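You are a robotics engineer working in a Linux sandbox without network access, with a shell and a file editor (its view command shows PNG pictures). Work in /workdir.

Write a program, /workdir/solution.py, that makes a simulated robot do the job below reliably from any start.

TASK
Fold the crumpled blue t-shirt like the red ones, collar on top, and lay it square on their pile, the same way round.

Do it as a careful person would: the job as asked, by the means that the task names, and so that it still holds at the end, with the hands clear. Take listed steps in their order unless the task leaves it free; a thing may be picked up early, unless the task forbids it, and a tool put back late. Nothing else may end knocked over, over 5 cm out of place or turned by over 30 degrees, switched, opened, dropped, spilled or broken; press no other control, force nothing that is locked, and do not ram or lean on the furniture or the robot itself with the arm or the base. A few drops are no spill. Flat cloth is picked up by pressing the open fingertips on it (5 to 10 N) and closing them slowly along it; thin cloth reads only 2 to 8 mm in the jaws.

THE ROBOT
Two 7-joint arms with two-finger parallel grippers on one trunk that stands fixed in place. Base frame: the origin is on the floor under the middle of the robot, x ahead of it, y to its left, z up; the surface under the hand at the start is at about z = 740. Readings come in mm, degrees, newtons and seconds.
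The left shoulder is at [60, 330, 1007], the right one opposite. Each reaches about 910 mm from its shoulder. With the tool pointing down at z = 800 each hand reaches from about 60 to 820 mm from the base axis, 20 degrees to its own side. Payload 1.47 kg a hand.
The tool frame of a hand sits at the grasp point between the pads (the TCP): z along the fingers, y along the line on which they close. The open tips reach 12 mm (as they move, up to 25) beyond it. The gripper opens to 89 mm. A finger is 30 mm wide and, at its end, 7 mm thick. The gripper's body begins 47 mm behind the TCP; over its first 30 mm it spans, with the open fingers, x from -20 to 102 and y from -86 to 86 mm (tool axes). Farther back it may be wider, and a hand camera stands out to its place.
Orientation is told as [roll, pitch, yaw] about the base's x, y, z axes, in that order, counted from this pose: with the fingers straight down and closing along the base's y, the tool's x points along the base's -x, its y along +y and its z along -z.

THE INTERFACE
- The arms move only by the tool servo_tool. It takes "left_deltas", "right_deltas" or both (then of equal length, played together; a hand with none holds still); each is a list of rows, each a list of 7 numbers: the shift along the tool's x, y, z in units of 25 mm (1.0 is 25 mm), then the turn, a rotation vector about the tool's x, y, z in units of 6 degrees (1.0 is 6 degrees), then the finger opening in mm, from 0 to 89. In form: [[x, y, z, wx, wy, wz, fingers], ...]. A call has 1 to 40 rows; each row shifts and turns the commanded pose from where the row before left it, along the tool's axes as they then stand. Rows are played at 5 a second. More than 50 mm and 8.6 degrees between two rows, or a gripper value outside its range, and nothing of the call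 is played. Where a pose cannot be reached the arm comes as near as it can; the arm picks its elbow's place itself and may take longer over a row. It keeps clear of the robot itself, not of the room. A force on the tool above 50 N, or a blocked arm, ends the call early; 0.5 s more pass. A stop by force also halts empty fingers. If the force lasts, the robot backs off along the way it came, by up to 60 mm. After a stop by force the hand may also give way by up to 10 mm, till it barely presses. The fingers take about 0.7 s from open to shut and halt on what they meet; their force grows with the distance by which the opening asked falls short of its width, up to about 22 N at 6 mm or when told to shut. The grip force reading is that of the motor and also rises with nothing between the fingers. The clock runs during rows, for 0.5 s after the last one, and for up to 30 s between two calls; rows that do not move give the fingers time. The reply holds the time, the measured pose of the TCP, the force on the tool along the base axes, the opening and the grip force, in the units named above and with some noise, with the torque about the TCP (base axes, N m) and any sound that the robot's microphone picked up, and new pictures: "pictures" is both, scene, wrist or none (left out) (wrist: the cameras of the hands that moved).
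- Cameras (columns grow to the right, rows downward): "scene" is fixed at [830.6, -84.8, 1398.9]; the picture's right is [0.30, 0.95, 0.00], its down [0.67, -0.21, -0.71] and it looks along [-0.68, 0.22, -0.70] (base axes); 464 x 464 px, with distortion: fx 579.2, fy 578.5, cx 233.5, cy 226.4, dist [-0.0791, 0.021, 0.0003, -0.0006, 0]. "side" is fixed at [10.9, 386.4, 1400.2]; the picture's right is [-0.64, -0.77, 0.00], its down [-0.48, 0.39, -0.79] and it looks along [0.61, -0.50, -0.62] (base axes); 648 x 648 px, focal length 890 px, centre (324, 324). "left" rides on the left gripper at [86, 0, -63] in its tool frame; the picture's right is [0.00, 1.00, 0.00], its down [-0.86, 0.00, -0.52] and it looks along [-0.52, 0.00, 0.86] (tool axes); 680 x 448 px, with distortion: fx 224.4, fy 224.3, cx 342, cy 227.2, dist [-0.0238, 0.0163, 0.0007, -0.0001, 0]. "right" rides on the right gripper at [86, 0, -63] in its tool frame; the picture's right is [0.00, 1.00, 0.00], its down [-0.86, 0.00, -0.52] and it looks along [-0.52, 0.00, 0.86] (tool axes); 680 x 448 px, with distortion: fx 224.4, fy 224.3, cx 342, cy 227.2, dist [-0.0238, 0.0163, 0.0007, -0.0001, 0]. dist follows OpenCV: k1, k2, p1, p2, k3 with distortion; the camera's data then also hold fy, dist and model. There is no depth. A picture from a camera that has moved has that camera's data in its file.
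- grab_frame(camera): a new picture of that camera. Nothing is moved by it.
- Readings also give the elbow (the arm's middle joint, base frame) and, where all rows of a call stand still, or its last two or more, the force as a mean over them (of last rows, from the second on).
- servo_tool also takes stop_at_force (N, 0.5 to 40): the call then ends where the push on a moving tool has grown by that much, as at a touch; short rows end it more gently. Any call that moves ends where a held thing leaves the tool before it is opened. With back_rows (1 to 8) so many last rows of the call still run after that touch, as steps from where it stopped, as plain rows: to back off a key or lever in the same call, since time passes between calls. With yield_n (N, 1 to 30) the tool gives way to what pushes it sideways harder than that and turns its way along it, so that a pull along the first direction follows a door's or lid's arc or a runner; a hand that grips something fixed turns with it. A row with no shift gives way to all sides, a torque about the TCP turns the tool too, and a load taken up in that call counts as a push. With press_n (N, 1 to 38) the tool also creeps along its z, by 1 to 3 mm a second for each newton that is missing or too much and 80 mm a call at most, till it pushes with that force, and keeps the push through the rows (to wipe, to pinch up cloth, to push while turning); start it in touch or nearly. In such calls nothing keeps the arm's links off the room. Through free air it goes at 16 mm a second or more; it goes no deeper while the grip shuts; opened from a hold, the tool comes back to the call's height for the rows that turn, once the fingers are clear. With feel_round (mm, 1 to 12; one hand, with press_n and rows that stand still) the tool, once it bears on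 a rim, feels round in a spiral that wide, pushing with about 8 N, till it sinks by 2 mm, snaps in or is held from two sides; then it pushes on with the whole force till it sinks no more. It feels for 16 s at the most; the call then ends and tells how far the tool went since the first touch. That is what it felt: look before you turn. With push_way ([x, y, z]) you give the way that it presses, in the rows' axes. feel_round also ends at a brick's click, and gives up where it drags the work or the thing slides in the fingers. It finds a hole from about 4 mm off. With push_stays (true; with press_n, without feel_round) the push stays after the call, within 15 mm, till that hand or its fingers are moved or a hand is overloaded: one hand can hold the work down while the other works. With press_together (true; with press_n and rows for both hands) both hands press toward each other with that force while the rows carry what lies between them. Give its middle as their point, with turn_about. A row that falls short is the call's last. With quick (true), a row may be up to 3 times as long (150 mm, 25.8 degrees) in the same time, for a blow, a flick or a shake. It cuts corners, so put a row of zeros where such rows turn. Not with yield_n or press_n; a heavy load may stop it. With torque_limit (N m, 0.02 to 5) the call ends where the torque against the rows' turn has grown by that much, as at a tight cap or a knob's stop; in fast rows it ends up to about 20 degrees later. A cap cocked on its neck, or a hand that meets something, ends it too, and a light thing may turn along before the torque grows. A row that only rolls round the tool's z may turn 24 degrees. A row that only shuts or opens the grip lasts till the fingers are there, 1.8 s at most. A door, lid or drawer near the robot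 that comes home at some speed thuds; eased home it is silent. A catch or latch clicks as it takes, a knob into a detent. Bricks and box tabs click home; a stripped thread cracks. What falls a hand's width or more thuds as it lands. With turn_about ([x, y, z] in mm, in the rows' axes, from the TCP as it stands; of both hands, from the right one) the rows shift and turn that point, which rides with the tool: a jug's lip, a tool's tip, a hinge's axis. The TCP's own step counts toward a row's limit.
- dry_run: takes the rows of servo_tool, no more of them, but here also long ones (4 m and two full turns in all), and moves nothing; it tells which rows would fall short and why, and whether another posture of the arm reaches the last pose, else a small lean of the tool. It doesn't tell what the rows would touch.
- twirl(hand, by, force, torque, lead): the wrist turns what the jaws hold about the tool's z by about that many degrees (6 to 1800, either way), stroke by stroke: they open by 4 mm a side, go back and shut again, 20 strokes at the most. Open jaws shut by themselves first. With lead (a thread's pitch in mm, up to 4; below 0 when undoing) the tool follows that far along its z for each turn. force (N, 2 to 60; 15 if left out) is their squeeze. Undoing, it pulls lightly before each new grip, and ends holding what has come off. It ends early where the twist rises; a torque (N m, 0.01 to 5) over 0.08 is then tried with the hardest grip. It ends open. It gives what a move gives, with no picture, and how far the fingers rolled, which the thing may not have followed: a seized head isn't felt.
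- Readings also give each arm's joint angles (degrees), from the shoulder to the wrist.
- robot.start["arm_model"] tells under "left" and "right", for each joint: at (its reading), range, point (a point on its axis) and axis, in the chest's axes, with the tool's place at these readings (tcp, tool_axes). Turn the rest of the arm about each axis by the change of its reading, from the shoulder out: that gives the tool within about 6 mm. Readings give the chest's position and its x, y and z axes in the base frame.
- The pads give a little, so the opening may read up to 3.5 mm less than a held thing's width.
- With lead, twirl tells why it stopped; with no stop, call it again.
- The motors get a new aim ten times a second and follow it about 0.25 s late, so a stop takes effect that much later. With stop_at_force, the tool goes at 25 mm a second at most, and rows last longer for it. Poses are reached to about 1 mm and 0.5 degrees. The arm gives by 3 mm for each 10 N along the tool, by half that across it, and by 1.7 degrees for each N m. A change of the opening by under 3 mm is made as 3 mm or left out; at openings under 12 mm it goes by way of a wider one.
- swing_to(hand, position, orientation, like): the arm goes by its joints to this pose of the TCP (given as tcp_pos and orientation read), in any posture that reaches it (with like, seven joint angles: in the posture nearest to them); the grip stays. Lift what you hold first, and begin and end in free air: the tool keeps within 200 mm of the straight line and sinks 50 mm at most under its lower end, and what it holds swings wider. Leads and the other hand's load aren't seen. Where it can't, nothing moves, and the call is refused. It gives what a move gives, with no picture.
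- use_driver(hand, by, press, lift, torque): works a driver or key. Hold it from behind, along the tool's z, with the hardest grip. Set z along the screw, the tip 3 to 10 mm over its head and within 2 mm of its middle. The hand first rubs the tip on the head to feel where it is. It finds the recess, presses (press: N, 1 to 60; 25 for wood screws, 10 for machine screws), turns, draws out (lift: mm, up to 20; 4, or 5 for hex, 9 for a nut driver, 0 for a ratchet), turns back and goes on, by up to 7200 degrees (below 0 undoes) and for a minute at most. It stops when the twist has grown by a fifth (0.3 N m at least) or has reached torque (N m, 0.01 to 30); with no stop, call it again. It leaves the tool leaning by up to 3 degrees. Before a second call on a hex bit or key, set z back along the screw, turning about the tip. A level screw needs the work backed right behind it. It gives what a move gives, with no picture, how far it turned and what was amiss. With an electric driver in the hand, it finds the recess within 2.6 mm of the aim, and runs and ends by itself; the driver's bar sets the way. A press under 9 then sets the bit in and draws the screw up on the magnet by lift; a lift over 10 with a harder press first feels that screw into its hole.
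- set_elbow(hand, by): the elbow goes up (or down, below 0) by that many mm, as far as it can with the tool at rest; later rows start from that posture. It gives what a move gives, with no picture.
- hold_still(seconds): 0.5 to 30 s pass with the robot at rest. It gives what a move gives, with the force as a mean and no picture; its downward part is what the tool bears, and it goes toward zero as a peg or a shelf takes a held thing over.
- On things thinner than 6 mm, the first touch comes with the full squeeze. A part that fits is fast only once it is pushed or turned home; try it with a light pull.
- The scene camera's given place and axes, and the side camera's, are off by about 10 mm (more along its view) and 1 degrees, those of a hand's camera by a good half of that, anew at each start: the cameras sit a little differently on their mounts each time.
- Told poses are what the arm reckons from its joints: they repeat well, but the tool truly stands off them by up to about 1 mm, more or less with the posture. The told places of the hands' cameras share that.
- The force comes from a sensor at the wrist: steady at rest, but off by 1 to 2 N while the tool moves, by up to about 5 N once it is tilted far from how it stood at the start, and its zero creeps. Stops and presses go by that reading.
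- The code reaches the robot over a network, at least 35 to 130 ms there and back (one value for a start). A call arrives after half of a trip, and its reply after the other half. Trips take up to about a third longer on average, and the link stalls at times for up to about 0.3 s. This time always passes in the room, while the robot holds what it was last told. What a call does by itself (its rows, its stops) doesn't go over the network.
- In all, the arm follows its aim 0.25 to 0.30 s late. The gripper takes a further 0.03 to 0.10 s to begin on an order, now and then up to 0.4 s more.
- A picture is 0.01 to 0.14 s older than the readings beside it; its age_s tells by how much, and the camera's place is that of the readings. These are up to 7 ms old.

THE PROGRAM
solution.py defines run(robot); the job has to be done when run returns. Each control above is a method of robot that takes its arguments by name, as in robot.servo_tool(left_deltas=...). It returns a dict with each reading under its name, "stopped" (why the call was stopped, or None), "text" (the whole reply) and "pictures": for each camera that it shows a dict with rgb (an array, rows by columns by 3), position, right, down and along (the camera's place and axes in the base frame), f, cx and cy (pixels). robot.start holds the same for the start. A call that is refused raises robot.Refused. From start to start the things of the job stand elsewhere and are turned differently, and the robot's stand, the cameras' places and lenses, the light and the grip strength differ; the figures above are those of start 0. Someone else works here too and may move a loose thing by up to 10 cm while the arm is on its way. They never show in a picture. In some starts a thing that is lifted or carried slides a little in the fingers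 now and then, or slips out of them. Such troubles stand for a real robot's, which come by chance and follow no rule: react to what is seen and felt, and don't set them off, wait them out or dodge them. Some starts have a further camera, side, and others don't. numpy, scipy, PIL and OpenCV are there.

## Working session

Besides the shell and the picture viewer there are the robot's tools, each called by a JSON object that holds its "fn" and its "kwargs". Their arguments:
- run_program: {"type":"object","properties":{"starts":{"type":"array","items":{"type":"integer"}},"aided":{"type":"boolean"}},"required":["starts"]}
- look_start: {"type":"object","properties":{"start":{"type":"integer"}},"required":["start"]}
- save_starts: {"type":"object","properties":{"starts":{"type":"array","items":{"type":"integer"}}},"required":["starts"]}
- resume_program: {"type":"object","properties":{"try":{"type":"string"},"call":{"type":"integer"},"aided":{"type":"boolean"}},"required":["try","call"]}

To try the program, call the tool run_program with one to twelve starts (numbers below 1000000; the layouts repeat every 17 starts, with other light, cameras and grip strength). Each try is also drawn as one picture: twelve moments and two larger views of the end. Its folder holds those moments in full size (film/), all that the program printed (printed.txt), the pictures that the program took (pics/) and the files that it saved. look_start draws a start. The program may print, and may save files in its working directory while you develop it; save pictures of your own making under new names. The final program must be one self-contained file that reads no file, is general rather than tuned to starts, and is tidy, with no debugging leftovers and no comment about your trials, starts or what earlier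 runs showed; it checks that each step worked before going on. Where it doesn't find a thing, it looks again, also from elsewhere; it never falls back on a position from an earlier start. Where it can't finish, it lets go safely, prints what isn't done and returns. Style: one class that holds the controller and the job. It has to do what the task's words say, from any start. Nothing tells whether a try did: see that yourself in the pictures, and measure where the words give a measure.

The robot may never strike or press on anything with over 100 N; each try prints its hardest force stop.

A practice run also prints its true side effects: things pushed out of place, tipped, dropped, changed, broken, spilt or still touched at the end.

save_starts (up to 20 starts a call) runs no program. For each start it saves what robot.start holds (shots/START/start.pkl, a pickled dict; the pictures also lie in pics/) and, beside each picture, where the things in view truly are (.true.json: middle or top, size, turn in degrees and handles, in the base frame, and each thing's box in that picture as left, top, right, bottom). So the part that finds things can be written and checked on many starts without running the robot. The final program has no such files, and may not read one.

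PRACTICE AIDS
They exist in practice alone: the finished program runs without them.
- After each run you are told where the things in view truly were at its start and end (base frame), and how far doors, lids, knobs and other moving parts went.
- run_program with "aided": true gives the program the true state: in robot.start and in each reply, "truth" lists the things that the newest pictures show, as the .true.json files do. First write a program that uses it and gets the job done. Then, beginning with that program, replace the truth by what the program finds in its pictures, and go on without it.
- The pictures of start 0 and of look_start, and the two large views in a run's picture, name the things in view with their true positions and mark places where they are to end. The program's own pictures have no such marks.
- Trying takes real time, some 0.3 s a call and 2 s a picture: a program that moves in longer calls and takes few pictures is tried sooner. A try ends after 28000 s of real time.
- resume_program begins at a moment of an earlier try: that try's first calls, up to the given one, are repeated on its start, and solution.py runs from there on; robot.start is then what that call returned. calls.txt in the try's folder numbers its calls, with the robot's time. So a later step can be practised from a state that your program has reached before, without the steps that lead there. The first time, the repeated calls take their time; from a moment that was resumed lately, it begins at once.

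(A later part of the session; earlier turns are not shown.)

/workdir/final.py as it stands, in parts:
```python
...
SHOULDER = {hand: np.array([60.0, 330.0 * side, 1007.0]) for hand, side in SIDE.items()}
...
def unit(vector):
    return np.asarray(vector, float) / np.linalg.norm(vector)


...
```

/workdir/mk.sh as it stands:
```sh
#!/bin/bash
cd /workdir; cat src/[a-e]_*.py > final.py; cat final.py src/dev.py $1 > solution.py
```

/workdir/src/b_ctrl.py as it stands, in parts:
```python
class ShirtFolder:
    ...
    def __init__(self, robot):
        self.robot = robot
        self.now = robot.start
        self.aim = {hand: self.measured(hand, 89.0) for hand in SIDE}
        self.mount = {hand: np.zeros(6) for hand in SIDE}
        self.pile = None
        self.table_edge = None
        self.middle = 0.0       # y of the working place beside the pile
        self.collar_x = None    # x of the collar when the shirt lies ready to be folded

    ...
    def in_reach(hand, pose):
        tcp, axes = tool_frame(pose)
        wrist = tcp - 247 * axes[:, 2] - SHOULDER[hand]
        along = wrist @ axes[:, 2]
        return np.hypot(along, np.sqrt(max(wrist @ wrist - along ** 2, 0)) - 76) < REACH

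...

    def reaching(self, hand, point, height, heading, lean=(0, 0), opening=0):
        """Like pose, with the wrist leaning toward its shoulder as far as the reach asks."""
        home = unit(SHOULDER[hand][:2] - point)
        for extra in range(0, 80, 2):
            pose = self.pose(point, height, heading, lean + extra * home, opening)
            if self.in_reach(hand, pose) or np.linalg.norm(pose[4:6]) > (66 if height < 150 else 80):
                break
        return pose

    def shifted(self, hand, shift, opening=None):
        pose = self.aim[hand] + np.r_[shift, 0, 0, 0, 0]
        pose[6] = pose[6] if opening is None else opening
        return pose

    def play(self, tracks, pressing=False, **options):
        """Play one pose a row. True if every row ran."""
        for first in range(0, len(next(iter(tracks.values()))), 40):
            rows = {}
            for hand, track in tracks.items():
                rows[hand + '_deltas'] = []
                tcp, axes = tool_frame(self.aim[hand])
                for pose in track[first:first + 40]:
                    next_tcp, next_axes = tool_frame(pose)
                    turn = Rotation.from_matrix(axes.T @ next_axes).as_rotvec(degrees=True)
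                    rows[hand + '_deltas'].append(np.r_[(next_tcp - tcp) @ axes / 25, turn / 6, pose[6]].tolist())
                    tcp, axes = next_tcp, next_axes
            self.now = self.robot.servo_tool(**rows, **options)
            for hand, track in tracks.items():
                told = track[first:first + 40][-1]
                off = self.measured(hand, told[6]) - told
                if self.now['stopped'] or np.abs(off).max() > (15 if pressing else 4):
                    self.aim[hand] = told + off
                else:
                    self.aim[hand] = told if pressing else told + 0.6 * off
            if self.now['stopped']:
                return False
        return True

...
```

```bash
cd /workdir && cat src/dev.py mock.py
```

```text
# ---- development wrapper
import os, time, pickle, traceback
np.set_printoptions(legacy='1.25', suppress=True, precision=1)
def log(*a):
    with open('log.txt','a') as f: print(*a,file=f)
I=lambda v:','.join('%.0f'%a for a in np.ravel(v))
def startno(): return int(os.getcwd().split('start')[-1].split('_')[0])
class Spy:
    def __init__(s,r,n=0): s.r=r; s.start=r.start; s.Refused=r.Refused; s.n=n; s.t0=time.time(); s.last=r.start
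    def __getattr__(s,name):
        def f(**kw):
            L=getattr(s.r,name)(**kw); s.n+=1; s.last=L
            if name=='servo_tool':
                log('%d t=%.1f re=%.0f n%d'%(s.n,L['clock'],time.time()-s.t0,len(kw.get('left_deltas') or kw['right_deltas'])),*['%s %s o%s F%s w%.1f|'%(h[0],I(L[h+'_tcp_pos']),I(L[h+'_orientation']),I(L[h+'_wrist_force']),L[h+'_gripper_width']) for h in SIDE if h+'_deltas' in kw],(L['stopped'] or '')[:90],*['!!'+l[:170] for l in L['text'].split(chr(10)) if 'short' in l or 'could not' in l or 'sound' in l or 'heard' in l])
            return L
        return f
def show(x):
    if isinstance(x,SimpleNamespace): return '('+' '.join(k+'='+show(v) for k,v in vars(x).items() if k not in('mask','rim','band','thick'))+')'
    if isinstance(x,dict): return ' '.join(str(k)[:1]+':'+show(v) for k,v in x.items()) if 'rgb' not in x else 'pic'
    if isinstance(x,(tuple,list)): return '['+' '.join(show(v) for v in x)+']'
    if isinstance(x,np.ndarray): return ','.join('%.3g'%a for a in x.ravel()[:8])
    if isinstance(x,(float,np.floating)): return '%.3g'%x
    return str(x)
def trace(name,args=False):
    g=getattr(ShirtFolder,name); static=isinstance(ShirtFolder.__dict__[name],staticmethod)
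    def f(*a,**k):
        if args: log('>>',name,show(a[1:]),show(k))
        r=g(*a,**k)
        if not args: log('  =',name,show(r))
        return r
    setattr(ShirtFolder,name,staticmethod(f) if static else f)
def snap(F,picture,hand,height,centre,tag=''):
    rgb=picture['rgb']; s=np.arange(300,-300,-1.0); P=np.stack(np.meshgrid(centre[0]+s,centre[1]+s,indexing='ij'),-1)
    px=project(remounted(picture,F.mount[hand]),np.concatenate([P,np.full((600,600,1),TABLE+height)],-1)).astype(np.float32)
    o=cv2.remap(rgb,px,None,cv2.INTER_CUBIC)[:,:,::-1].copy()
    for d in range(-3,4):
        x=round(centre[0]/100)*100+d*100; v=int(centre[0]+300-x); cv2.line(o,(0,v),(8,v),(0,0,255)); cv2.putText(o,'%d'%x,(9,v+4),0,0.45,(0,0,255))
        y=round(centre[1]/100)*100+d*100; u=int(centre[1]+300-y); cv2.line(o,(u,600),(u,592),(0,0,255)); cv2.putText(o,'%d'%y,(u-12,590),0,0.45,(0,0,255))
    cv2.putText(o,'%s c%d %s'%(os.path.basename(os.getcwd()),F.robot.n,tag),(50,20),0,0.6,(0,255,255),2)
    cv2.imwrite('look_%03d.png'%F.robot.n,o)
_shirt_in=ShirtFolder.shirt_in
def shirt_in(F,picture,hand,height=4):
    r=_shirt_in(F,picture,hand,height)
    if r is not None and F.robot.n:
        snap(F,picture,hand,height,(r.rim.min(0)+r.rim.max(0))/2); log('  = shirt',F.robot.n,show(r),'area',area(r.mask))
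        pickle.dump((dict(picture),hand,F.mount[hand],height),open('look_%03d.pkl'%F.robot.n,'wb'))
        for t in F.robot.last.get('truth') or []:
            if 'blue' in t['name']: log('   TRUTH',np.array(t['own_corners']+[t['neck']]).astype(int).tolist(),t['lies_open'],t['top_z'])
    return r
ShirtFolder.shirt_in=shirt_in
for n_ in('match_outline','pile_in','print_in','edge_in','find_edge','grip_posture','fold_axis','strip_frame'): trace(n_)
for n_ in('lay_by_tips','lay_by_hem','put_down','turn_over','lay_on_pile'): trace(n_,True)
def resumed(robot,n):
    """a folder at a later moment: survey results and camera mounts come from the earlier try"""
    F=ShirtFolder(Spy(robot,n)); F.__dict__.update(pickle.load(open('/workdir/v/survey_%d.pkl'%startno(),'rb')))
    for h in SIDE:
        w=robot.start[h+'_gripper_width']; F.aim[h][6]=0 if w<15 else min(89,w)
    return F
_survey=ShirtFolder.survey
def survey(F):
    r=_survey(F); d={k:v for k,v in vars(F).items() if k not in('robot','now','aim')}; log('survey',show({k[:1]:v for k,v in d.items()}))
    try: pickle.dump(d,open('survey.pkl','wb'))
    except Exception as e: log(e)
    return r
ShirtFolder.survey=survey
def run(robot):
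    try: ShirtFolder(Spy(robot)).run()
    except Exception: log(traceback.format_exc()); raise
import sys,pickle,os,shutil,types
shutil.rmtree('/tmp/mock_start0',ignore_errors=True); os.makedirs('/tmp/mock_start0'); os.chdir('/tmp/mock_start0')
exec(open('/workdir/solution.py').read())
sys.path.insert(0,'/workdir'); import lib
PILES=[(425,-295),(525,-344),(375,-345),(525,-700),(425,-395),(425,-245),(425,-345),(475,-394),(475,-245),(525,-145),(425,-295),(575,-394),(475,-394),(425,-245),(525,-444),(375,-295),(375,-395)]
HEAP=[(519,114),(622,49),(490,-12),(608,-337),(516,24),(405,157),(509,73),(545,34),(571,84),(572,182),(544,131),(597,-15),(579,14),(513,89),(604,-123),(468,123),(457,-44)]
class Mock:
    class Refused(Exception): pass
    def __init__(s,k):
        st=pickle.load(open(f'/workdir/shots/{k}/start.pkl','rb')); s.pile=np.array(PILES[k],float); s.t=0; s.start=st
        s.p={h:np.array(st[h+'_tcp_pos']) for h in SIDE}; s.R={h:lib.rpy(*st[h+'_orientation']) for h in SIDE}; s.g={h:89 for h in SIDE}
        s.psi={h:180*np.sign(SIDE[h]*st[h+'_joint angles'][6]) for h in SIDE}
        s.shape=np.array(HEAP[k])+np.array([(-45,125),(60,70),(112,-87),(-50,-85),(-110,0)]); s.lemon=None; s.notes=set(); s.stage=''
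    def pic(s,h):
        R=s.R[h]; p=dict(position=s.p[h]+R@CAMERA,right=R@[0,1,0],down=R@[-.857,0,-.515],along=R@[-.515,0,.857],f=224.,cx=340.,cy=224.)
        im=np.full((448,680,3),(190,110,60),np.uint8)
        def poly(P,z,c):
            P=np.array(P,float); Q=np.concatenate([np.linspace(a,b,60) for a,b in zip(P,np.roll(P,-1,0))]); d=np.c_[Q,np.full(len(Q),z)]-p['position']
            zz=np.maximum(d@p['along'],20); uv=np.c_[d@p['right']/zz*224+340,d@p['down']/zz*224+224]
            cv2.fillPoly(im,[np.round(uv*8).astype(np.int32)],c,shift=3)
        xe=s.pile[0]-200; poly([(xe,-1200),(xe,1200),(xe+800,1200),(xe+800,-1200)],740,(170,170,160))
        poly(s.pile+[(-107,-93),(-107,93),(107,93),(107,-93)],774,(150,50,30)); el=np.array([way(a)*[27,40] for a in range(0,360,20)])
        poly(s.pile+[-58,0]+el,781,(220,180,20)); poly(s.shape,744+s.__dict__.get('z',0),(30,80,140))
        if s.lemon is not None: poly(s.lemon+el,750,(220,180,20))
        p['rgb']=im; return p
    def reply(s,cams=(),stopped=None):
        L=dict(clock=s.t,stopped=stopped,text='',pictures={h:s.pic(h) for h in cams})
        for h in SIDE:
            low=s.p[h][2]+24.5*s.R[h][2,2]<760
            L.update({h+'_tcp_pos':s.p[h].tolist(),h+'_orientation':lib.torpy(s.R[h]).tolist(),h+'_wrist_force':[0,-SIDE[h]*2*bool(stopped),6*low],h+'_gripper_width':max(s.g[h],4),h+'_joint angles':[0]*6+[SIDE[h]*(s.psi[h]-angle_of(s.p[h]-SHOULDER[h]))]})
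        return L
    def grab_frame(s,camera): return s.reply([camera])
    def servo_tool(s,pictures=None,quick=False,stop_at_force=None,**kw):
        hs=[h for h in SIDE if h+'_deltas' in kw]; n=len(kw[hs[0]+'_deltas']); assert all(len(kw[h+'_deltas'])==n for h in hs) and n<=40
        stopped=None
        for i in range(n):
            for h in hs:
                r=np.array(kw[h+'_deltas'][i]); m=3 if quick else 1
                assert np.linalg.norm(r[:3])*25<=50*m and np.linalg.norm(r[3:6])*6<=8.6*m and 0<=r[6]<=89,(r,quick)
                a=angle_of(s.R[h][:,0]); s.p[h]=s.p[h]+s.R[h]@r[:3]*25; s.R[h]=s.R[h]@Rotation.from_rotvec(r[3:6]*6,degrees=True).as_matrix(); s.g[h]=r[6]; s.psi[h]+=wrap(angle_of(s.R[h][:,0])-a)
                d=lib.wristd(h,s.p[h],s.R[h]); tw=s.psi[h]-angle_of(s.p[h]-SHOULDER[h])
                if d>646: s.notes.add(f'{s.stage}:{h} far{int(d//10*10)}')
                if abs(tw)>140 and s.t>4: s.notes.add(f'{s.stage}:{h} twist{int(tw//10*10)}')
                if s.R[h][2,2]>-.64: s.notes.add(f'{s.stage}:{h} lean>50')
            s.t+=.2
            if stop_at_force and np.linalg.norm(s.p['left']-s.p['right'])>275: stopped='force'; break
        s.t+=.6; return s.reply(hs if pictures else (),stopped)
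def hook(name,fn):
    g=getattr(ShirtFolder,name)
    def f(F,*a,**k):
        M.stage=name; r=g(F,*a,**k); fn(F); M.stage='after '+name; return r
    setattr(ShirtFolder,name,f)
def place(F,P): return np.array([F.collar_x+432,F.middle])+np.array(P,float)*[-1,1]
def h1(F):
    c=F.line()[0]; M.shape=np.array([c[0],c[1]-215])+np.array([(-130,-30),(175,25),(150,260),(-150,230)])
def h2(F): M.shape=place(F,OUTLINE)
def h3(F): M.shape=place(F,[(0,-90),(0,90),(412,90),(432,49),(424,0),(432,-49),(412,-90)])
def h4(F): M.shape=place(F,[(180,-90),(180,90),(-20,90),(-40,49),(-32,0),(-40,-49),(-20,-90)]); M.lemon=place(F,[125,0]); M.z=10
def h5(F): M.shape=M.shape-M.shape.mean(0)+M.pile; M.lemon=None; M.z=52
for n,f in(('lay_by_tips',h1),('lay_by_hem',h2),('fold_sides',h3),('fold_in_half',h4),('lay_on_pile',h5)): hook(n,f)
ShirtFolder.calibrate=lambda *a:True
for k in map(int,sys.argv[1:]):
    M=Mock(k); open('log.txt','w'); run(M); print(k,round(M.t),sorted(M.notes))
```

```bash
cd /workdir && ./mk.sh && time python3 mock.py 0 1 2 3 4 5 6 7 8 9 10 11 12 13 14 15 16 2>&1 | cut -c1-900
```

```text
0 108 ['after lay_by_hem:right far650', 'fold_in_half:right twist-150', 'lay_by_hem:right far650']
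1 109 ['after lay_by_hem:left far660', 'after lay_by_hem:right far650', 'lay_by_hem:left far640', 'lay_by_hem:left far650', 'lay_by_hem:right far640', 'lay_by_hem:right far650']
2 109 ['fold_in_half:right twist-150']
3 111 ['after lay_by_hem:left far640', 'after lay_by_hem:right far670', 'after lay_on_pile:left far680', 'after lay_on_pile:left far770', 'after lay_on_pile:left lean>50', 'after lay_on_pile:right far650', 'after lay_on_pile:right far680', 'fold_in_half:left far640', 'fold_in_half:left lean>50', 'fold_in_half:left twist140', 'fold_sides:left far640', 'fold_sides:left far650', 'lay_by_hem:right far650', 'lay_by_hem:right far660', 'lay_by_hem:right far670', 'lay_by_tips:left far650', 'lay_on_pile:left far640', 'lay_on_pile:left far650', 'lay_on_pile:left far680', 'lay_on_pile:left far710', 'lay_on_pile:left far740', 'lay_on_pile:left far750', 'lay_on_pile:left far760', 'lay_on_pile:left far770', 'lay_on_pile:left far780', 'lay_on_pile:left far790', 'lay_on_pile:left far800', 'lay_on_pile:left far810', 'lay_on_pile:left far820', 'lay_on_pile:left far830', 'lay_on_pile:left lean>50', 'lay_on
4 109 []
5 108 ['after lay_by_hem:right far650', 'fold_in_half:right twist-150', 'lay_by_hem:right far640']
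6 108 ['fold_in_half:right twist-150']
7 108 []
8 108 ['after lay_by_hem:right far650', 'fold_in_half:right twist-150', 'lay_by_hem:right far640']
9 109 ['after lay_by_hem:left far670', 'fold_in_half:right far640', 'fold_in_half:right far660', 'fold_in_half:right far670', 'fold_in_half:right lean>50', 'fold_in_half:right twist-150', 'fold_sides:right far640', 'fold_sides:right far650', 'lay_by_hem:left far650', 'lay_by_hem:left far660', 'lay_by_hem:left far670', 'lay_on_pile:left far650', 'lay_on_pile:right far640', 'lay_on_pile:right far650', 'lay_on_pile:right lean>50']
10 108 ['after lay_by_hem:right far650', 'fold_in_half:right twist-150', 'lay_by_hem:right far650']
11 109 ['after lay_by_hem:left far660', 'after lay_by_hem:right far660', 'fold_in_half:right lean>50', 'lay_by_hem:left far640', 'lay_by_hem:left far650', 'lay_by_hem:right far640', 'lay_by_hem:right far650']
12 108 []
13 108 ['after lay_by_hem:right far650', 'fold_in_half:right twist-150', 'lay_by_hem:right far640']
14 109 ['after lay_by_hem:left far660', 'after lay_by_hem:right far660', 'after lay_on_pile:left lean>50', 'lay_by_hem:left far640', 'lay_by_hem:left far650', 'lay_by_hem:right far640', 'lay_by_hem:right far650', 'lay_on_pile:left lean>50']
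15 108 ['after lay_by_hem:right far650', 'fold_in_half:right twist-150', 'lay_by_hem:right far650']
16 109 []
real	0m31.965s
user	0m29.601s
sys	0m3.323s
```

```bash
cd /workdir && python3 - <<'E'
import re
p='src/b_ctrl.py'; s=open(p).read()
old=s[s.index("    def reaching("):s.index("    def play(")]
new='''    def reaching(self, hand, point, height, heading, lean=(0, 0), opening=0):
        """Like pose, with the wrist leaning toward its shoulder as far as the reach asks."""
        home = unit(SHOULDER[hand][:2] - point)
        for extra in range(0, 80, 2):
            pose = self.pose(point, height, heading, lean + extra * home, opening)
            if self.in_reach(hand, pose) or np.linalg.norm(pose[4:6]) > (66 if height < 150 else 80):
                break
        return pose

    def shifted(self, hand, shift, opening=None):
        """The hand's pose after a shift, leaning as far as the reach then asks."""
        pose = self.aim[hand]
        height = pose[2] - self.pose(pose[:2], 0, pose[3], pose[4:6])[2]
        return self.reaching(hand, pose[:2] + shift[:2], height + shift[2], pose[3], pose[4:6],
                             pose[6] if opening is None else opening)

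'''
s=s.replace(old,new)
s=s.replace("        self.table_edge = None\n","        self.table_edge = None\n        self.free_side = 1      # side of the pile on which the work is done; 1 is the left\n")
open(p,'w').write(s)
E
./mk.sh && python3 mock.py 0 1 9 11 14 16 2>&1 | cut -c1-700
```

```text
0 108 ['fold_in_half:right twist-150']
1 109 []
9 109 ['fold_in_half:right far640', 'fold_in_half:right far660', 'fold_in_half:right far670', 'fold_in_half:right lean>50', 'fold_in_half:right twist-150', 'fold_sides:right far640', 'fold_sides:right far650', 'lay_on_pile:left far650', 'lay_on_pile:right far640', 'lay_on_pile:right far650', 'lay_on_pile:right lean>50']
11 109 ['fold_in_half:right lean>50']
14 109 ['after lay_on_pile:left lean>50', 'lay_on_pile:left lean>50']
16 109 []
```

{"fn": "run_program", "kwargs": {"starts": [16,8,1], "aided": true}}

```text
start 16: the program ran to its end; ended at 186 s after 96 calls; force stops 0; side effects: none; picture: runs/012_start16/film.png
truly, at the start (base frame, mm): blue t-shirt middle [457.0, -44.0, 766.0], its own corners (two of the hem, then the upper outer ends) [[474.0, -53.0, 741.0], [450.0, 9.0, 741.0], [434.0, 48.0, 745.0], [510.0, -128.0, 741.0]], the middle of its top edge [476.0, 69.0, 741.0], 24% lying open; folded red t-shirt middle [375.0, -395.0, 771.0], turned -89.0 degrees; folded red t-shirt middle [385.0, -390.0, 750.0], turned -91.0 degrees
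truly, at the end (base frame, mm): blue t-shirt middle [357.0, -401.0, 796.0], its own corners (two of the hem, then the upper outer ends) [[468.0, -378.0, 789.0], [453.0, -410.0, 796.0], [306.0, -456.0, 790.0], [302.0, -407.0, 793.0]], the middle of its top edge [484.0, -405.0, 788.0], 26% lying open; folded red t-shirt middle [375.0, -395.0, 771.0], turned -89.0 degrees; folded red t-shirt middle [385.0, -390.0, 750.0], turned -91.0 degrees

start 8: the program ran to its end; ended at 198 s after 103 calls; force stops 1, the hardest at 50 N; side effects: none; picture: runs/012_start8/film.png
truly, at the start (base frame, mm): blue t-shirt middle [571.0, 84.0, 766.0], its own corners (two of the hem, then the upper outer ends) [[587.0, 73.0, 741.0], [568.0, 137.0, 741.0], [555.0, 177.0, 745.0], [617.0, -4.0, 741.0]], the middle of its top edge [599.0, 195.0, 741.0], 24% lying open; folded red t-shirt middle [475.0, -245.0, 771.0], turned -89.0 degrees; folded red t-shirt middle [485.0, -241.0, 750.0], turned -91.0 degrees
truly, at the end (base frame, mm): blue t-shirt middle [435.0, -234.0, 797.0], its own corners (two of the hem, then the upper outer ends) [[535.0, -209.0, 794.0], [365.0, -167.0, 774.0], [377.0, -283.0, 791.0], [403.0, -195.0, 801.0]], the middle of its top edge [538.0, -260.0, 783.0], 28% lying open; folded red t-shirt middle [475.0, -245.0, 771.0], turned -89.0 degrees; folded red t-shirt middle [485.0, -241.0, 750.0], turned -91.0 degrees

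start 1: the program ran to its end; ended at 181 s after 94 calls; force stops 0; side effects: none; picture: runs/012_start1/film.png
truly, at the start (base frame, mm): blue t-shirt middle [622.0, 49.0, 766.0], its own corners (two of the hem, then the upper outer ends) [[637.0, 37.0, 741.0], [624.0, 102.0, 741.0], [616.0, 143.0, 745.0], [660.0, -43.0, 741.0]], the middle of its top edge [660.0, 157.0, 741.0], 24% lying open; folded red t-shirt middle [525.0, -344.0, 771.0], turned -89.0 degrees; folded red t-shirt middle [535.0, -340.0, 750.0], turned -91.0 degrees
truly, at the end (base frame, mm): blue t-shirt middle [618.0, -10.0, 753.0], its own corners (two of the hem, then the upper outer ends) [[677.0, 71.0, 752.0], [704.0, -27.0, 742.0], [560.0, -78.0, 741.0], [509.0, 87.0, 750.0]], the middle of its top edge [441.0, -67.0, 748.0], 43% lying open; folded red t-shirt middle [525.0, -344.0, 771.0], turned -89.0 degrees; folded red t-shirt middle [535.0, -340.0, 750.0], turned -91.0 degrees
Not done: the shirt could not be folded in half
```

```bash
cd /workdir && ls runs/012_start16 && cut -c1-190 runs/012_start16/log.txt | head -230
```

```text
calls.txt
film
film.png
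log.txt
look_004.pkl
look_004.png
look_015.pkl
look_015.png
look_028.pkl
look_028.png
look_040.pkl
look_040.png
look_050.pkl
look_050.png
look_075.pkl
look_075.png
look_084.pkl
look_084.png
look_096.pkl
look_096.png
pics
printed.txt
solution.py
survey.pkl
1 t=2.9 re=3 n10 l 400,327,1025 o0,0,-180 F-0,0,0 w88.8| r 339,-424,1188 o0,14,180 F0,0,0 w88.8| 
  = print_in (centre=316,-394 angle=-84.1 area=3.46e+03)
  = pile_in (centre=374,-391 angle=-8.44e-15 mark=(centre=316,-394 angle=-84.1 area=3.46e+03) length=216 width=178)
  = edge_in 178
survey m:0 p:(centre=374,-391 angle=-8.44e-15 mark=(centre=316,-394 angle=-84.1 area=3.46e+03) length=216 width=178) t:178 f:1 c:295
3 t=5.6 re=6 n5 l 400,369,1025 o-0,-0,180 F0,0,0 w88.8| r 400,-46,1189 o0,14,180 F-0,-0,-0 w88.8| 
  = shirt 4 (centre=452,-39.2 face_up=False whole=True) area 34168.0
   TRUTH [[474, -53, 741], [450, 9, 741], [434, 48, 745], [510, -128, 741], [476, 69, 741]] 0.24 813.0
  = match_outline (overlap=0.239 hem=235,-39.2 along=1,0)
>> lay_by_tips [l:(edge=443,96.3 out=-0.0889,0.996 depth=26 heading=None) r:(edge=529,-155 out=0.535,-0.845 depth=26 heading=None) True] 
  = grip_posture [5.1 -0.332,3.72]
  = grip_posture [32.3 2,-3.16]
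5 t=8.5 re=12 n6 l 442,94,841 o4,0,-175 F0,0,0 w46.5| r 528,-153,840 o-4,0,-148 F0,0,-0 w45.6| 
  = find_edge 443,96.3
  = find_edge 530,-157
6 t=10.2 re=19 n5 l 443,95,767 o4,0,-175 F-0,-0,1 w46.5| r 530,-156,767 o-4,0,-148 F0,0,2 w45.6| 
7 t=11.1 re=25 n1 l 443,94,766 o4,0,-175 F-0,-0,3 w46.5| r 530,-156,766 o-4,0,-148 F0,-0,3 w45.9| 
8 t=11.9 re=32 n1 l 443,94,766 o4,0,-175 F-1,0,4 w46.5| r 530,-156,766 o-4,0,-148 F0,-0,3 w45.9| 
9 t=13.6 re=46 n5 l 447,72,768 o4,0,-175 F-0,2,9 w3.3| r 520,-137,769 o-4,0,-148 F1,-2,8 w4.5| 
10 t=17.4 re=77 n12 l 454,91,1204 o0,0,149 F0,-0,-0 w2.7| r 517,-89,1204 o0,-0,-152 F-0,-0,-0 w4.5| 
11 t=20.3 re=103 n33 l 439,136,1205 o0,0,149 F0,-1,-0 w2.7| r 533,-134,1203 o0,-0,-152 F-0,1,-0 w4.5| stopped in row 12 (right hand): the force on the tool changed by as much as was asked; t
12 t=24.7 re=132 n15 l 351,302,875 o0,-0,174 F1,-0,-0 w2.7| r 596,187,879 o0,12,-136 F-1,0,0 w3.9| 
13 t=26.1 re=141 n4 l 351,302,945 o0,-0,174 F0,-0,-0 w39.9| r 595,186,949 o0,14,-136 F-0,0,-0 w39.9| 
14 t=28.3 re=144 n7 l 459,125,1187 o-0,14,180 F0,1,-1 w88.8| r 399,-370,1024 o-1,0,180 F-0,-0,-1 w88.5| 
  = shirt 15 (centre=471,153 face_up=False whole=True) area 95228.0
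   TRUTH [[664, 66, 742], [454, 7, 742], [367, 195, 741], [606, 207, 741], [402, 339, 742]] 0.65 780.0
  = match_outline (overlap=0.663 hem=567,-18.7 along=-0.424,0.906)
>> lay_by_hem [l:(edge=657,40.9 out=0.707,-0.707 depth=28 heading=-126) r:(edge=399,-1.27 out=-0.707,-0.707 depth=28 heading=-35.7)] 
  = grip_posture [-135 2.64,-2.64]
  = grip_posture [-45 -2.64,-2.64]
16 t=31.3 re=149 n9 l 652,40,838 o4,0,45 F-0,-1,-1 w45.9| r 400,0,838 o-3,-0,135 F-1,-1,0 w45.6| 
  = find_edge 654,43.7
  = find_edge 397,-3.39
17 t=33.8 re=157 n5 l 653,46,769 o3,-0,45 F0,-0,0 w45.9| r 400,-2,766 o-4,0,135 F-0,0,0 w45.6| 
18 t=34.6 re=161 n1 l 653,46,768 o3,-0,45 F0,-0,0 w45.9| r 401,-2,765 o-4,0,135 F-0,-0,1 w45.9| 
19 t=35.4 re=166 n1 l 653,46,766 o3,-0,45 F0,-0,0 w45.9| r 400,-2,765 o-4,0,135 F-1,-1,5 w46.5| 
20 t=36.2 re=170 n1 l 653,46,766 o3,-0,45 F0,-0,1 w45.9| r 400,-2,765 o-4,0,135 F-1,-1,5 w46.5| 
21 t=37.9 re=180 n5 l 640,60,768 o3,-0,45 F1,-2,7 w4.8| r 417,16,767 o-4,0,135 F-1,-2,9 w3.3| 
22 t=41.7 re=206 n16 l 364,99,1235 o-0,0,135 F0,0,-0 w2.4| r 365,-98,1234 o0,0,-135 F0,-1,-0 w3.3| 
23 t=44.5 re=221 n14 l 364,142,1236 o-0,0,135 F-0,-1,-0 w2.4| r 365,-142,1235 o0,0,-135 F-0,-0,-0 w3.3| stopped in row 11 (right hand): the force on the tool changed by as much as was asked;
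24 t=45.8 re=229 n5 l 363,148,1235 o-0,0,135 F-0,-1,-0 w2.4| r 364,-148,1234 o0,0,-135 F-0,1,0 w3.3| stopped in row 4 (right hand): the force on the tool changed by as much as was asked; the
25 t=51.5 re=261 n21 l 707,140,778 o0,0,135 F-0,-0,0 w2.4| r 705,-141,776 o-0,-0,-135 F-0,0,0 w3.3| 
26 t=53.7 re=271 n6 l 741,174,847 o0,0,135 F0,-0,-0 w29.7| r 740,-174,845 o-0,-0,-135 F-0,-0,-0 w30.0| 
27 t=55.6 re=273 n5 l 400,370,1025 o0,0,180 F-0,-0,1 w88.5| r 455,2,1190 o-0,14,-180 F-1,-0,1 w88.8| 
  = shirt 28 (centre=543,-26.9 face_up=False whole=True) area 128644.0
   TRUTH [[700, 160, 742], [727, -105, 742], [468, -149, 741], [386, 166, 743], [350, -81, 742]] 0.87 766.0
  = match_outline (overlap=0.885 hem=756,-2.3 along=-0.99,-0.14)
>> lay_by_hem [l:(edge=713,154 out=0.601,0.799 depth=28 heading=-39.6) r:(edge=741,-145 out=0.799,-0.601 depth=28 heading=50.4)] 
  = grip_posture [-37 2.25,2.99]
  = grip_posture [53 0.581,-5.44]
29 t=59.2 re=279 n7 l 710,151,836 o4,-0,143 F0,-0,0 w45.6| r 739,-143,839 o-4,4,-127 F-0,-0,-0 w45.6| 
  = find_edge 712,152
  = find_edge 741,-145
30 t=61.7 re=288 n5 l 709,150,768 o4,-0,143 F0,-0,-0 w45.6| r 739,-143,768 o-4,4,-127 F-0,-0,0 w45.6| 
31 t=62.5 re=293 n1 l 709,150,768 o4,-0,143 F0,-0,0 w45.6| r 739,-143,766 o-4,4,-127 F-1,-0,2 w45.6| 
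32 t=63.3 re=297 n1 l 709,150,766 o4,-0,143 F0,-0,1 w45.9| r 739,-143,766 o-4,4,-127 F-1,-0,3 w45.9| 
33 t=64.2 re=303 n1 l 709,150,766 o4,0,143 F-0,0,2 w45.9| r 740,-143,766 o-4,4,-127 F-1,-0,3 w45.9| 
34 t=65.8 re=314 n5 l 698,133,767 o4,0,143 F1,2,8 w4.8| r 723,-131,767 o-3,4,-127 F1,-1,6 w3.9| 
35 t=69.6 re=339 n16 l 365,114,1236 o-0,0,135 F-0,-0,-0 w4.5| r 365,-114,1234 o0,-0,-135 F0,-0,-1 w3.9| 
36 t=72.1 re=352 n11 l 365,147,1236 o0,-0,135 F0,-2,-0 w4.5| r 365,-147,1235 o-0,-0,-135 F0,1,-1 w3.9| stopped in row 9 (right hand): the force on the tool changed by as much as was asked; t
37 t=77.7 re=490 n21 l 708,140,779 o0,0,135 F0,-0,0 w4.5| r 708,-140,778 o0,0,-135 F0,-0,0 w3.9| 
38 t=80.9 re=534 n6 l 742,174,847 o0,0,135 F0,-0,0 w30.3| r 742,-174,847 o0,0,-135 F0,0,-0 w30.0| 
39 t=83.7 re=538 n6 l 401,369,1025 o0,0,-180 F0,-0,0 w88.8| r 460,-1,1186 o-0,14,180 F-0,-0,0 w88.8| 
  = shirt 40 (centre=538,-20.6 face_up=False whole=True) area 133744.0
   TRUTH [[725, 156, 745], [724, -116, 741], [434, -153, 741], [427, 156, 741], [336, -53, 742]] 0.9 761.0
  = match_outline (overlap=0.912 hem=752,-9.11 along=-0.998,-0.0688)
  = fold_axis [744,-10.7 -0.995,-0.0993]
>> turn_over [l:(edge=669,144 out=-0.0993,0.995 depth=26 heading=None) l:681,24.2 13] 
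  = grip_posture [5.7 -0.371,3.72]
41 t=86.9 re=549 n6 l 669,143,843 o4,0,-174 F0,-0,0 w45.9| r 400,-369,1026 o-0,-0,-180 F0,-0,0 w88.8| 
  = find_edge 669,141
42 t=89.3 re=572 n5 l 668,139,766 o4,0,-175 F0,-0,0 w45.9| 
43 t=90.1 re=585 n1 l 668,139,765 o4,0,-175 F-0,-0,2 w45.9| 
44 t=91.0 re=596 n1 l 668,139,765 o4,0,-174 F-1,-0,4 w45.9| 
45 t=92.6 re=632 n5 l 672,116,767 o4,0,-174 F-0,2,7 w3.9| 
46 t=94.4 re=675 n5 l 679,24,777 o0,0,-174 F-0,0,-0 w3.9| 
47 t=96.4 re=711 n6 l 684,-30,848 o4,5,-174 F0,-0,0 w30.0| 
>> turn_over [l:(edge=428,186 out=-0.0993,0.995 depth=26 heading=None) l:453,-64.8 13] 
  = grip_posture [5.7 -0.371,3.72]
48 t=99.2 re=717 n6 l 429,184,841 o4,0,-174 F0,-0,0 w45.9| 
  = find_edge None
49 t=101.0 re=720 n5 l 400,370,1025 o-0,-0,-180 F0,-0,-0 w88.8| r 472,-29,1188 o0,14,180 F0,0,-0 w88.8| 
  = shirt 50 (centre=537,-38.4 face_up=False whole=True) area 115912.0
   TRUTH [[748, 14, 767], [725, -113, 741], [436, -152, 741], [481, 143, 741], [343, -43, 742]] 0.78 772.0
>> turn_over [l:(edge=432,153 out=-0.0993,0.995 depth=26 heading=None) l:450,-32 13] 
  = grip_posture [5.7 -0.371,3.72]
51 t=103.9 re=728 n6 l 432,152,841 o4,0,-174 F0,-0,-0 w46.5| r 400,-371,1024 o-0,0,-180 F-0,-0,0 w88.8| 
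  = find_edge 432,146
52 t=105.7 re=744 n5 l 431,145,767 o4,0,-174 F0,-0,0 w46.5| 
53 t=106.5 re=762 n1 l 432,145,765 o4,0,-174 F0,-0,0 w46.5| 
54 t=107.3 re=777 n1 l 432,145,765 o4,0,-174 F0,-0,2 w46.5| 
55 t=108.2 re=792 n1 l 432,145,765 o4,0,-174 F-1,-0,5 w46.5| 
56 t=109.8 re=821 n5 l 436,122,766 o4,0,-174 F-0,3,10 w3.3| 
57 t=112.6 re=843 n8 l 450,-32,778 o0,-0,-174 F0,-0,0 w2.7| 
58 t=115.2 re=859 n6 l 455,-88,848 o0,-0,-174 F0,-0,0 w30.0| 
>> turn_over [r:(edge=700,-168 out=0.0993,-0.995 depth=26 heading=None) r:690,-66.4 13] 
  = grip_posture [5.7 0.371,-3.72]
59 t=118.2 re=864 n7 l 399,369,1025 o-0,0,-180 F-0,-0,-0 w88.8| r 699,-168,840 o-4,-0,-174 F-0,-0,1 w46.5| 
  = find_edge 700,-169
60 t=120.7 re=872 n5 r 701,-168,768 o-4,0,-174 F0,-0,0 w46.5| 
61 t=121.5 re=877 n1 r 701,-168,766 o-4,0,-174 F0,-1,0 w46.5| 
62 t=122.3 re=881 n1 r 701,-168,765 o-4,0,-174 F0,-0,1 w46.5| 
63 t=123.2 re=885 n1 r 701,-168,765 o-4,0,-174 F0,-0,3 w46.5| 
64 t=124.8 re=894 n5 r 701,-147,767 o-4,0,-174 F0,-2,8 w4.5| 
65 t=126.4 re=904 n4 r 691,-67,779 o-0,0,-174 F-0,-0,0 w3.6| 
66 t=128.3 re=913 n6 r 684,-12,848 o0,0,-174 F-0,-0,0 w29.7| 
>> turn_over [r:(edge=468,-208 out=0.0993,-0.995 depth=26 heading=None) r:454,-72.8 13] 
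  = grip_posture [5.7 0.371,-3.72]
67 t=130.3 re=918 n5 r 467,-207,841 o-4,-0,-174 F-0,-0,1 w45.6| 
  = find_edge 467,-198
68 t=132.0 re=923 n5 r 467,-197,767 o-4,0,-174 F-0,-0,1 w45.6| 
69 t=132.8 re=928 n1 r 467,-197,766 o-4,0,-174 F-0,-0,2 w45.6| 
70 t=133.6 re=933 n1 r 467,-197,766 o-4,0,-174 F-1,-1,4 w45.9| 
71 t=135.2 re=944 n5 r 467,-174,768 o-4,0,-174 F-1,-3,10 w4.5| 
72 t=137.1 re=955 n6 r 455,-72,778 o0,-0,-174 F-0,-1,0 w3.9| 
73 t=138.9 re=963 n6 r 449,-18,847 o0,0,-174 F-1,-0,0 w30.0| 
74 t=141.1 re=965 n4 l 400,370,1025 o0,0,-180 F-0,-0,-0 w88.8| r 473,-30,1188 o0,14,-180 F-0,-0,1 w88.8| 
  = shirt 75 (centre=552,-23.8 face_up=False whole=True) area 69052.0
   TRUTH [[749, 16, 768], [741, -16, 761], [436, -99, 768], [507, -45, 753], [345, -50, 742]] 0.48 788.0
  = strip_frame [751,-5.07 -0.996,-0.0945]
>> turn_over [l:(edge=334,15.6 out=-0.996,-0.0945 depth=34 heading=90) r:(edge=340,-104 out=-0.996,-0.0945 depth=34 heading=-90) l:760,56.1 r:776,-62.9 17] 
  = grip_posture [95.4 -7.44,-0.706]
  = grip_posture [-84.6 -7.44,-0.706]
76 t=144.7 re=970 n7 l 342,17,843 o8,0,-85 F-0,-0,0 w46.5| r 348,-104,843 o-7,0,96 F-0,-0,-0 w45.9| 
  = find_edge 335,15.7
  = find_edge 339,-104
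77 t=146.5 re=975 n5 l 342,16,768 o7,-0,-84 F-0,-0,0 w46.5| r 348,-105,769 o-7,0,96 F-0,-0,1 w45.9| 
78 t=147.5 re=979 n1 l 342,16,766 o7,-0,-84 F-0,-0,0 w46.5| r 348,-105,768 o-7,0,96 F0,-0,1 w45.9| 
79 t=148.3 re=983 n1 l 342,16,766 o7,-0,-84 F-1,1,6 w46.8| r 348,-105,767 o-7,0,96 F-0,-1,3 w45.9| 
80 t=149.9 re=992 n5 l 366,16,767 o8,-0,-85 F-3,-0,11 w3.6| r 372,-101,766 o-8,0,95 F-1,-0,7 w3.3| 
81 t=154.9 re=1021 n18 l 757,62,784 o6,-14,-85 F-0,-1,0 w2.7| r 773,-70,784 o-11,-12,96 F0,0,0 w2.7| 
82 t=156.9 re=1033 n6 l 806,68,852 o18,-18,-88 F0,-1,-0 w29.7| r 823,-66,852 o-25,-15,99 F0,-0,0 w30.0| 
>> lay_on_pile [586,-20.8 0.996,0.0945] 
83 t=160.3 re=1035 n6 l 400,370,1026 o-0,-0,-180 F0,-0,0 w88.5| r 600,-11,1183 o0,18,-180 F-0,-0,0 w88.8| 
  = shirt 84 (centre=678,-8.76 face_up=True whole=True) area 37296.0
   TRUTH [[774, 14, 750], [759, -18, 754], [617, -74, 750], [617, -24, 753], [796, -6, 748]] 0.26 780.0
  = strip_frame [579,-14.1 0.998,0.0588]
  = grip_posture [3.37 -1.04,17.6]
  = grip_posture [3.37 1.04,-17.6]
85 t=162.6 re=1040 n6 l 728,82,850 o18,-0,-176 F0,0,2 w51.6| r 739,-96,849 o-18,0,-177 F0,-2,2 w51.9| 
  = find_edge 726,73.7
  = find_edge 736,-92
86 t=165.1 re=1052 n5 l 725,76,771 o18,-0,-176 F-1,-1,2 w51.6| r 734,-93,771 o-18,-0,-176 F-1,-0,2 w51.9| 
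87 t=165.9 re=1057 n1 l 725,77,770 o18,-0,-176 F-2,-0,3 w51.6| r 735,-94,770 o-18,-0,-176 F-2,-1,4 w52.5| 
88 t=166.7 re=1063 n1 l 725,77,770 o18,-0,-176 F-2,0,4 w51.9| r 735,-95,770 o-18,-0,-176 F-2,-2,5 w52.5| 
89 t=167.6 re=1069 n1 l 725,78,769 o17,0,-176 F-2,2,6 w52.5| r 735,-95,770 o-17,-0,-176 F-2,-2,5 w52.5| 
90 t=169.3 re=1086 n5 l 730,53,770 o18,1,-177 F-2,3,15 w7.5| r 736,-71,770 o-18,0,-177 F0,-3,12 w4.8| 
91 t=172.3 re=1148 n11 l 600,53,1030 o30,8,-175 F-0,-1,0 w6.0| r 609,-86,1030 o-30,7,-178 F-0,-0,0 w4.5| 
92 t=176.1 re=1196 n12 l 247,-326,1034 o31,14,-176 F-0,-1,-0 w6.0| r 248,-469,1033 o-30,13,176 F0,-1,0 w4.5| 
  = print_in (centre=314,-395 angle=-84.2 area=3.34e+03)
93 t=179.9 re=1241 n11 l 414,-328,822 o30,7,-178 F0,-0,0 w6.0| r 416,-471,821 o-30,8,178 F-0,-1,1 w4.5| 
94 t=182.3 re=1257 n5 l 414,-274,881 o30,8,-178 F-0,-0,0 w24.0| r 416,-524,880 o-30,8,178 F-1,-0,0 w23.7| 
95 t=185.4 re=1260 n8 l 403,370,1023 o0,-0,180 F-0,-0,0 w88.8| r 318,-391,1188 o0,14,180 F0,-0,0 w88.8| 
  = shirt 96 (centre=368,-397 face_up=True whole=True) area 35768.0
   TRUTH [[468, -378, 789], [453, -410, 796], [306, -456, 790], [302, -407, 793], [484, -405, 788]] 0.26 822.0
```

```bash
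cd /workdir && cat mont.py; python3 mont.py 4 runs/012_start16/look_*.png
```

```text
import sys,cv2,numpy as np,glob,os
def mont(fs,out,cols=3,h=336):
    ims=[]
    for f in fs:
        im=cv2.imread(f) if isinstance(f,str) else f
        w=int(h*680/448); s=min(h/im.shape[0],w/im.shape[1])
        im=cv2.resize(im,(int(im.shape[1]*s),int(im.shape[0]*s)),interpolation=cv2.INTER_AREA)
        c=np.zeros((h,w,3),np.uint8); c[:im.shape[0],:im.shape[1]]=im
        if isinstance(f,str): cv2.putText(c,os.path.basename(f)[:-4],(4,16),0,0.55,(0,255,255),1)
        ims.append(c)
    while len(ims)%cols: ims.append(ims[0]*0)
    cv2.imwrite(out,np.vstack([np.hstack(ims[i:i+cols]) for i in range(0,len(ims),cols)]))
if __name__=='__main__':
    cols=int(sys.argv[1]); mont([a for a in sys.argv[2:] if a.endswith('png')],'v/m.png',cols,{1:700,2:448,3:336,4:250,5:200}[cols])
```

View /workdir/v/m.png

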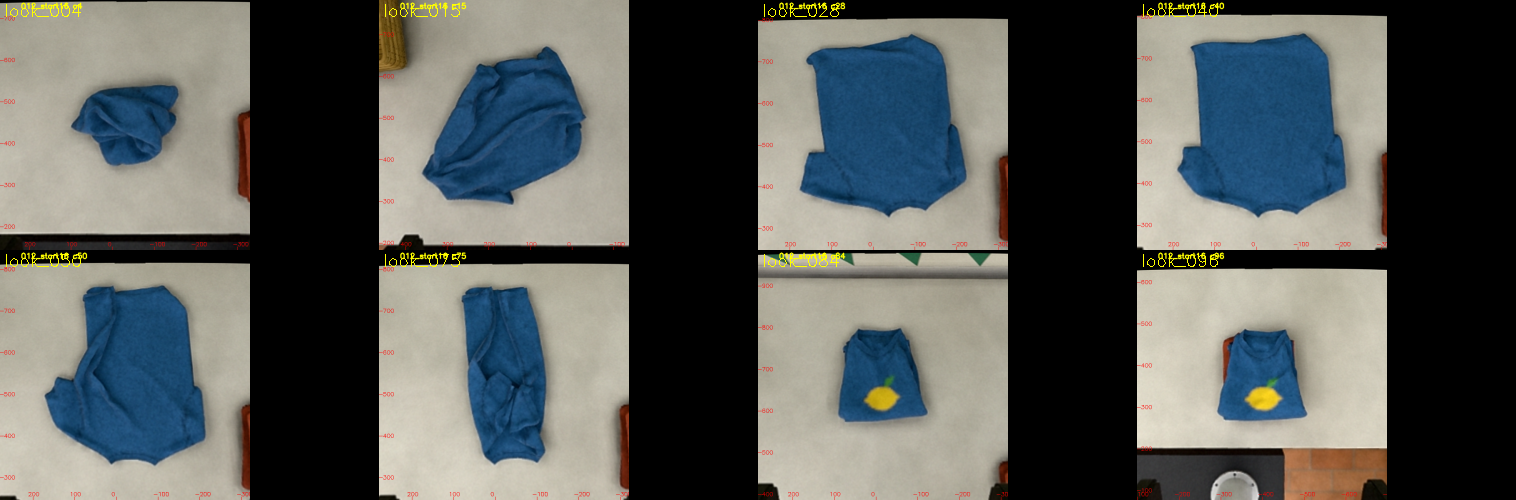

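```bash
cd /workdir && cat > m.py <<'E'
import sys,cv2,numpy as np
cols=int(sys.argv[1]); s=min(600,1560//cols)
ims=[cv2.resize(cv2.imread(f),(s,s),interpolation=cv2.INTER_AREA) for f in sys.argv[2:]]
while len(ims)%cols: ims.append(ims[0]*0)
cv2.imwrite('v/m.png',np.vstack([np.hstack(ims[i:i+cols]) for i in range(0,len(ims),cols)]))
E
python3 m.py 5 runs/012_start8/look_*.png runs/012_start1/look_*.png; grep -v "^[0-9]* t=\|grip_posture" runs/012_start8/log.txt | cut -c1-200; grep "stopped\|!!" runs/012_start8/log.txt | cut -c1-260
```

```text
  = print_in (centre=415,-248 angle=-84 area=3.49e+03)
  = pile_in (centre=474,-245 angle=-1.33e-14 mark=(centre=415,-248 angle=-84 area=3.49e+03) length=216 width=178)
  = edge_in 280
survey m:127 p:(centre=474,-245 angle=-1.33e-14 mark=(centre=415,-248 angle=-84 area=3.49e+03) length=216 width=178) t:280 f:1 c:310
  = shirt 4 (centre=568,85.4 face_up=False whole=True) area 33908.0
   TRUTH [[587, 73, 741], [568, 137, 741], [555, 177, 745], [617, -4, 741], [599, 195, 741]] 0.24 813.0
  = match_outline (overlap=0.236 hem=351,85.4 along=1,0)
>> lay_by_tips [l:(edge=569,220 out=-0.0139,1 depth=26 heading=None) r:(edge=637,-34.9 out=0.467,-0.884 depth=26 heading=None) True] 
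  = find_edge 569,224
  = find_edge 636,-34
  = shirt 14 (centre=481,151 face_up=False whole=True) area 98608.0
   TRUTH [[676, 54, 742], [471, 25, 741], [386, 199, 741], [651, 221, 741], [429, 321, 743]] 0.66 779.0
  = match_outline (overlap=0.682 hem=280,220 along=0.926,-0.378)
>> lay_by_hem [l:(edge=663,37.4 out=0.707,-0.707 depth=28 heading=-130) r:(edge=389,11.2 out=-0.707,-0.707 depth=28 heading=-39.5)] 
  = find_edge 665,36
  = find_edge 388,10.5
  = shirt 26 (centre=570,92.3 face_up=False whole=True) area 124136.0
   TRUTH [[722, 291, 742], [718, 30, 742], [509, -23, 746], [408, 273, 750], [388, 21, 742]] 0.83 765.0
  = match_outline (overlap=0.851 hem=789,135 along=-0.973,-0.229)
>> lay_by_hem [l:(edge=732,286 out=0.526,0.85 depth=28 heading=-39.8) r:(edge=760,-21.7 out=0.85,-0.526 depth=28 heading=50.2)] 
  = find_edge 731,284
  = find_edge 754,-18
  = shirt 38 (centre=564,96.7 face_up=False whole=True) area 129408.0
   TRUTH [[742, 278, 742], [706, 12, 742], [470, -42, 741], [418, 296, 748], [374, 48, 742]] 0.87 767.0
  = match_outline (overlap=0.879 hem=784,121 along=-0.99,-0.138)
  = fold_axis [767,117 -0.985,-0.173]
>> turn_over [l:(edge=680,267 out=-0.173,0.985 depth=26 heading=None) l:701,146 13] 
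  = find_edge 680,267
>> turn_over [l:(edge=436,300 out=-0.173,0.985 depth=26 heading=None) l:482,32 13] 
  = find_edge None
  = shirt 49 (centre=560,73.7 face_up=False whole=True) area 106832.0
   TRUTH [[743, 142, 764], [706, 16, 742], [472, -42, 741], [497, 292, 749], [378, 60, 742]] 0.72 778.0
>> turn_over [l:(edge=445,247 out=-0.173,0.985 depth=26 heading=None) l:473,85.2 13] 
  = find_edge 445,245
>> turn_over [r:(edge=734,-40.7 out=0.173,-0.985 depth=26 heading=None) r:717,55.8 13] 
  = find_edge 733,-33.8
>> turn_over [r:(edge=506,-101 out=0.173,-0.985 depth=26 heading=None) r:482,35 13] 
  = find_edge 504,-92.1
  = shirt 72 (centre=574,103 face_up=False whole=True) area 66960.0
   TRUTH [[731, 197, 760], [698, 117, 746], [477, 7, 761], [473, 118, 750], [388, 44, 742]] 0.47 784.0
  = strip_frame [736,149 -0.959,-0.285]
>> turn_over [l:(edge=370,103 out=-0.959,-0.285 depth=34 heading=90) r:(edge=395,-15 out=-0.959,-0.285 depth=34 heading=-90) l:771,222 r:815,110 17] 
  = find_edge 368,102
  = find_edge 390,-16.4
>> lay_on_pile [619,114 0.959,0.285] 
  = shirt 82 (centre=719,143 face_up=True whole=True) area 40076.0
   TRUTH [[761, 214, 747], [731, 130, 746], [708, 48, 763], [635, 164, 745], [820, 190, 742]] 0.29 784.0
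  = strip_frame [631,104 0.93,0.367]
  = find_edge 731,253
  = find_edge 811,50.5
  = shirt 91 (centre=722,140 face_up=True whole=True) area 39388.0
   TRUTH [[768, 206, 750], [731, 130, 746], [707, 47, 764], [639, 165, 745], [824, 188, 742]] 0.29 783.0
  = strip_frame [637,98.3 0.911,0.413]
  = find_edge 733,240
  = find_edge 805,81.1
  = print_in (centre=415,-248 angle=-82.3 area=3.28e+03)
  = shirt 103 (centre=444,-243 face_up=True whole=True) area 36508.0
   TRUTH [[535, -209, 794], [365, -167, 774], [377, -283, 791], [403, -195, 801], [538, -260, 783]] 0.28 832.0
10 t=20.5 re=103 n34 l 463,266,1204 o0,-0,165 F1,-2,-0 w3.5| r 533,-16,1204 o0,12,-142 F-0,2,-0 w4.5| stopped in row 13 (left hand): the force on the tool changed by as much as was asked; the 
22 t=47.2 re=230 n13 l 378,278,1232 o0,-0,135 F0,-1,0 w3.1| r 380,-25,1235 o0,0,-135 F-0,1,-0 w3.1| stopped in row 12 (right hand): the force on the tool changed by as much as was asked; the
34 t=75.6 re=404 n11 l 378,271,1234 o0,0,135 F0,-2,0 w4.9| r 380,-19,1234 o-0,0,-135 F-0,2,-0 w3.5| stopped in row 9 (left hand): the force on the tool changed by as much as was asked; the c
78 t=150.4 re=986 n5 l 391,107,768 o8,0,-74 F0,-1,4 w2.8| r 409,-9,768 o-7,0,107 F0,0,2 w3.1| stopped in row 4 (right hand): the force on the tool passed its limit at 50 N (the reading
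80 t=156.7 re=1027 n8 l 805,238,785 o6,-14,-74 F0,-0,-0 w29.7| r 822,103,783 o-66,-19,119 F-1,2,12 w28.7|  !!right hand out of reach, approached as far as the arm can: row 5 (row 5: the arm is stretched; short by 18.0 mm and 0.0 degrees)
```

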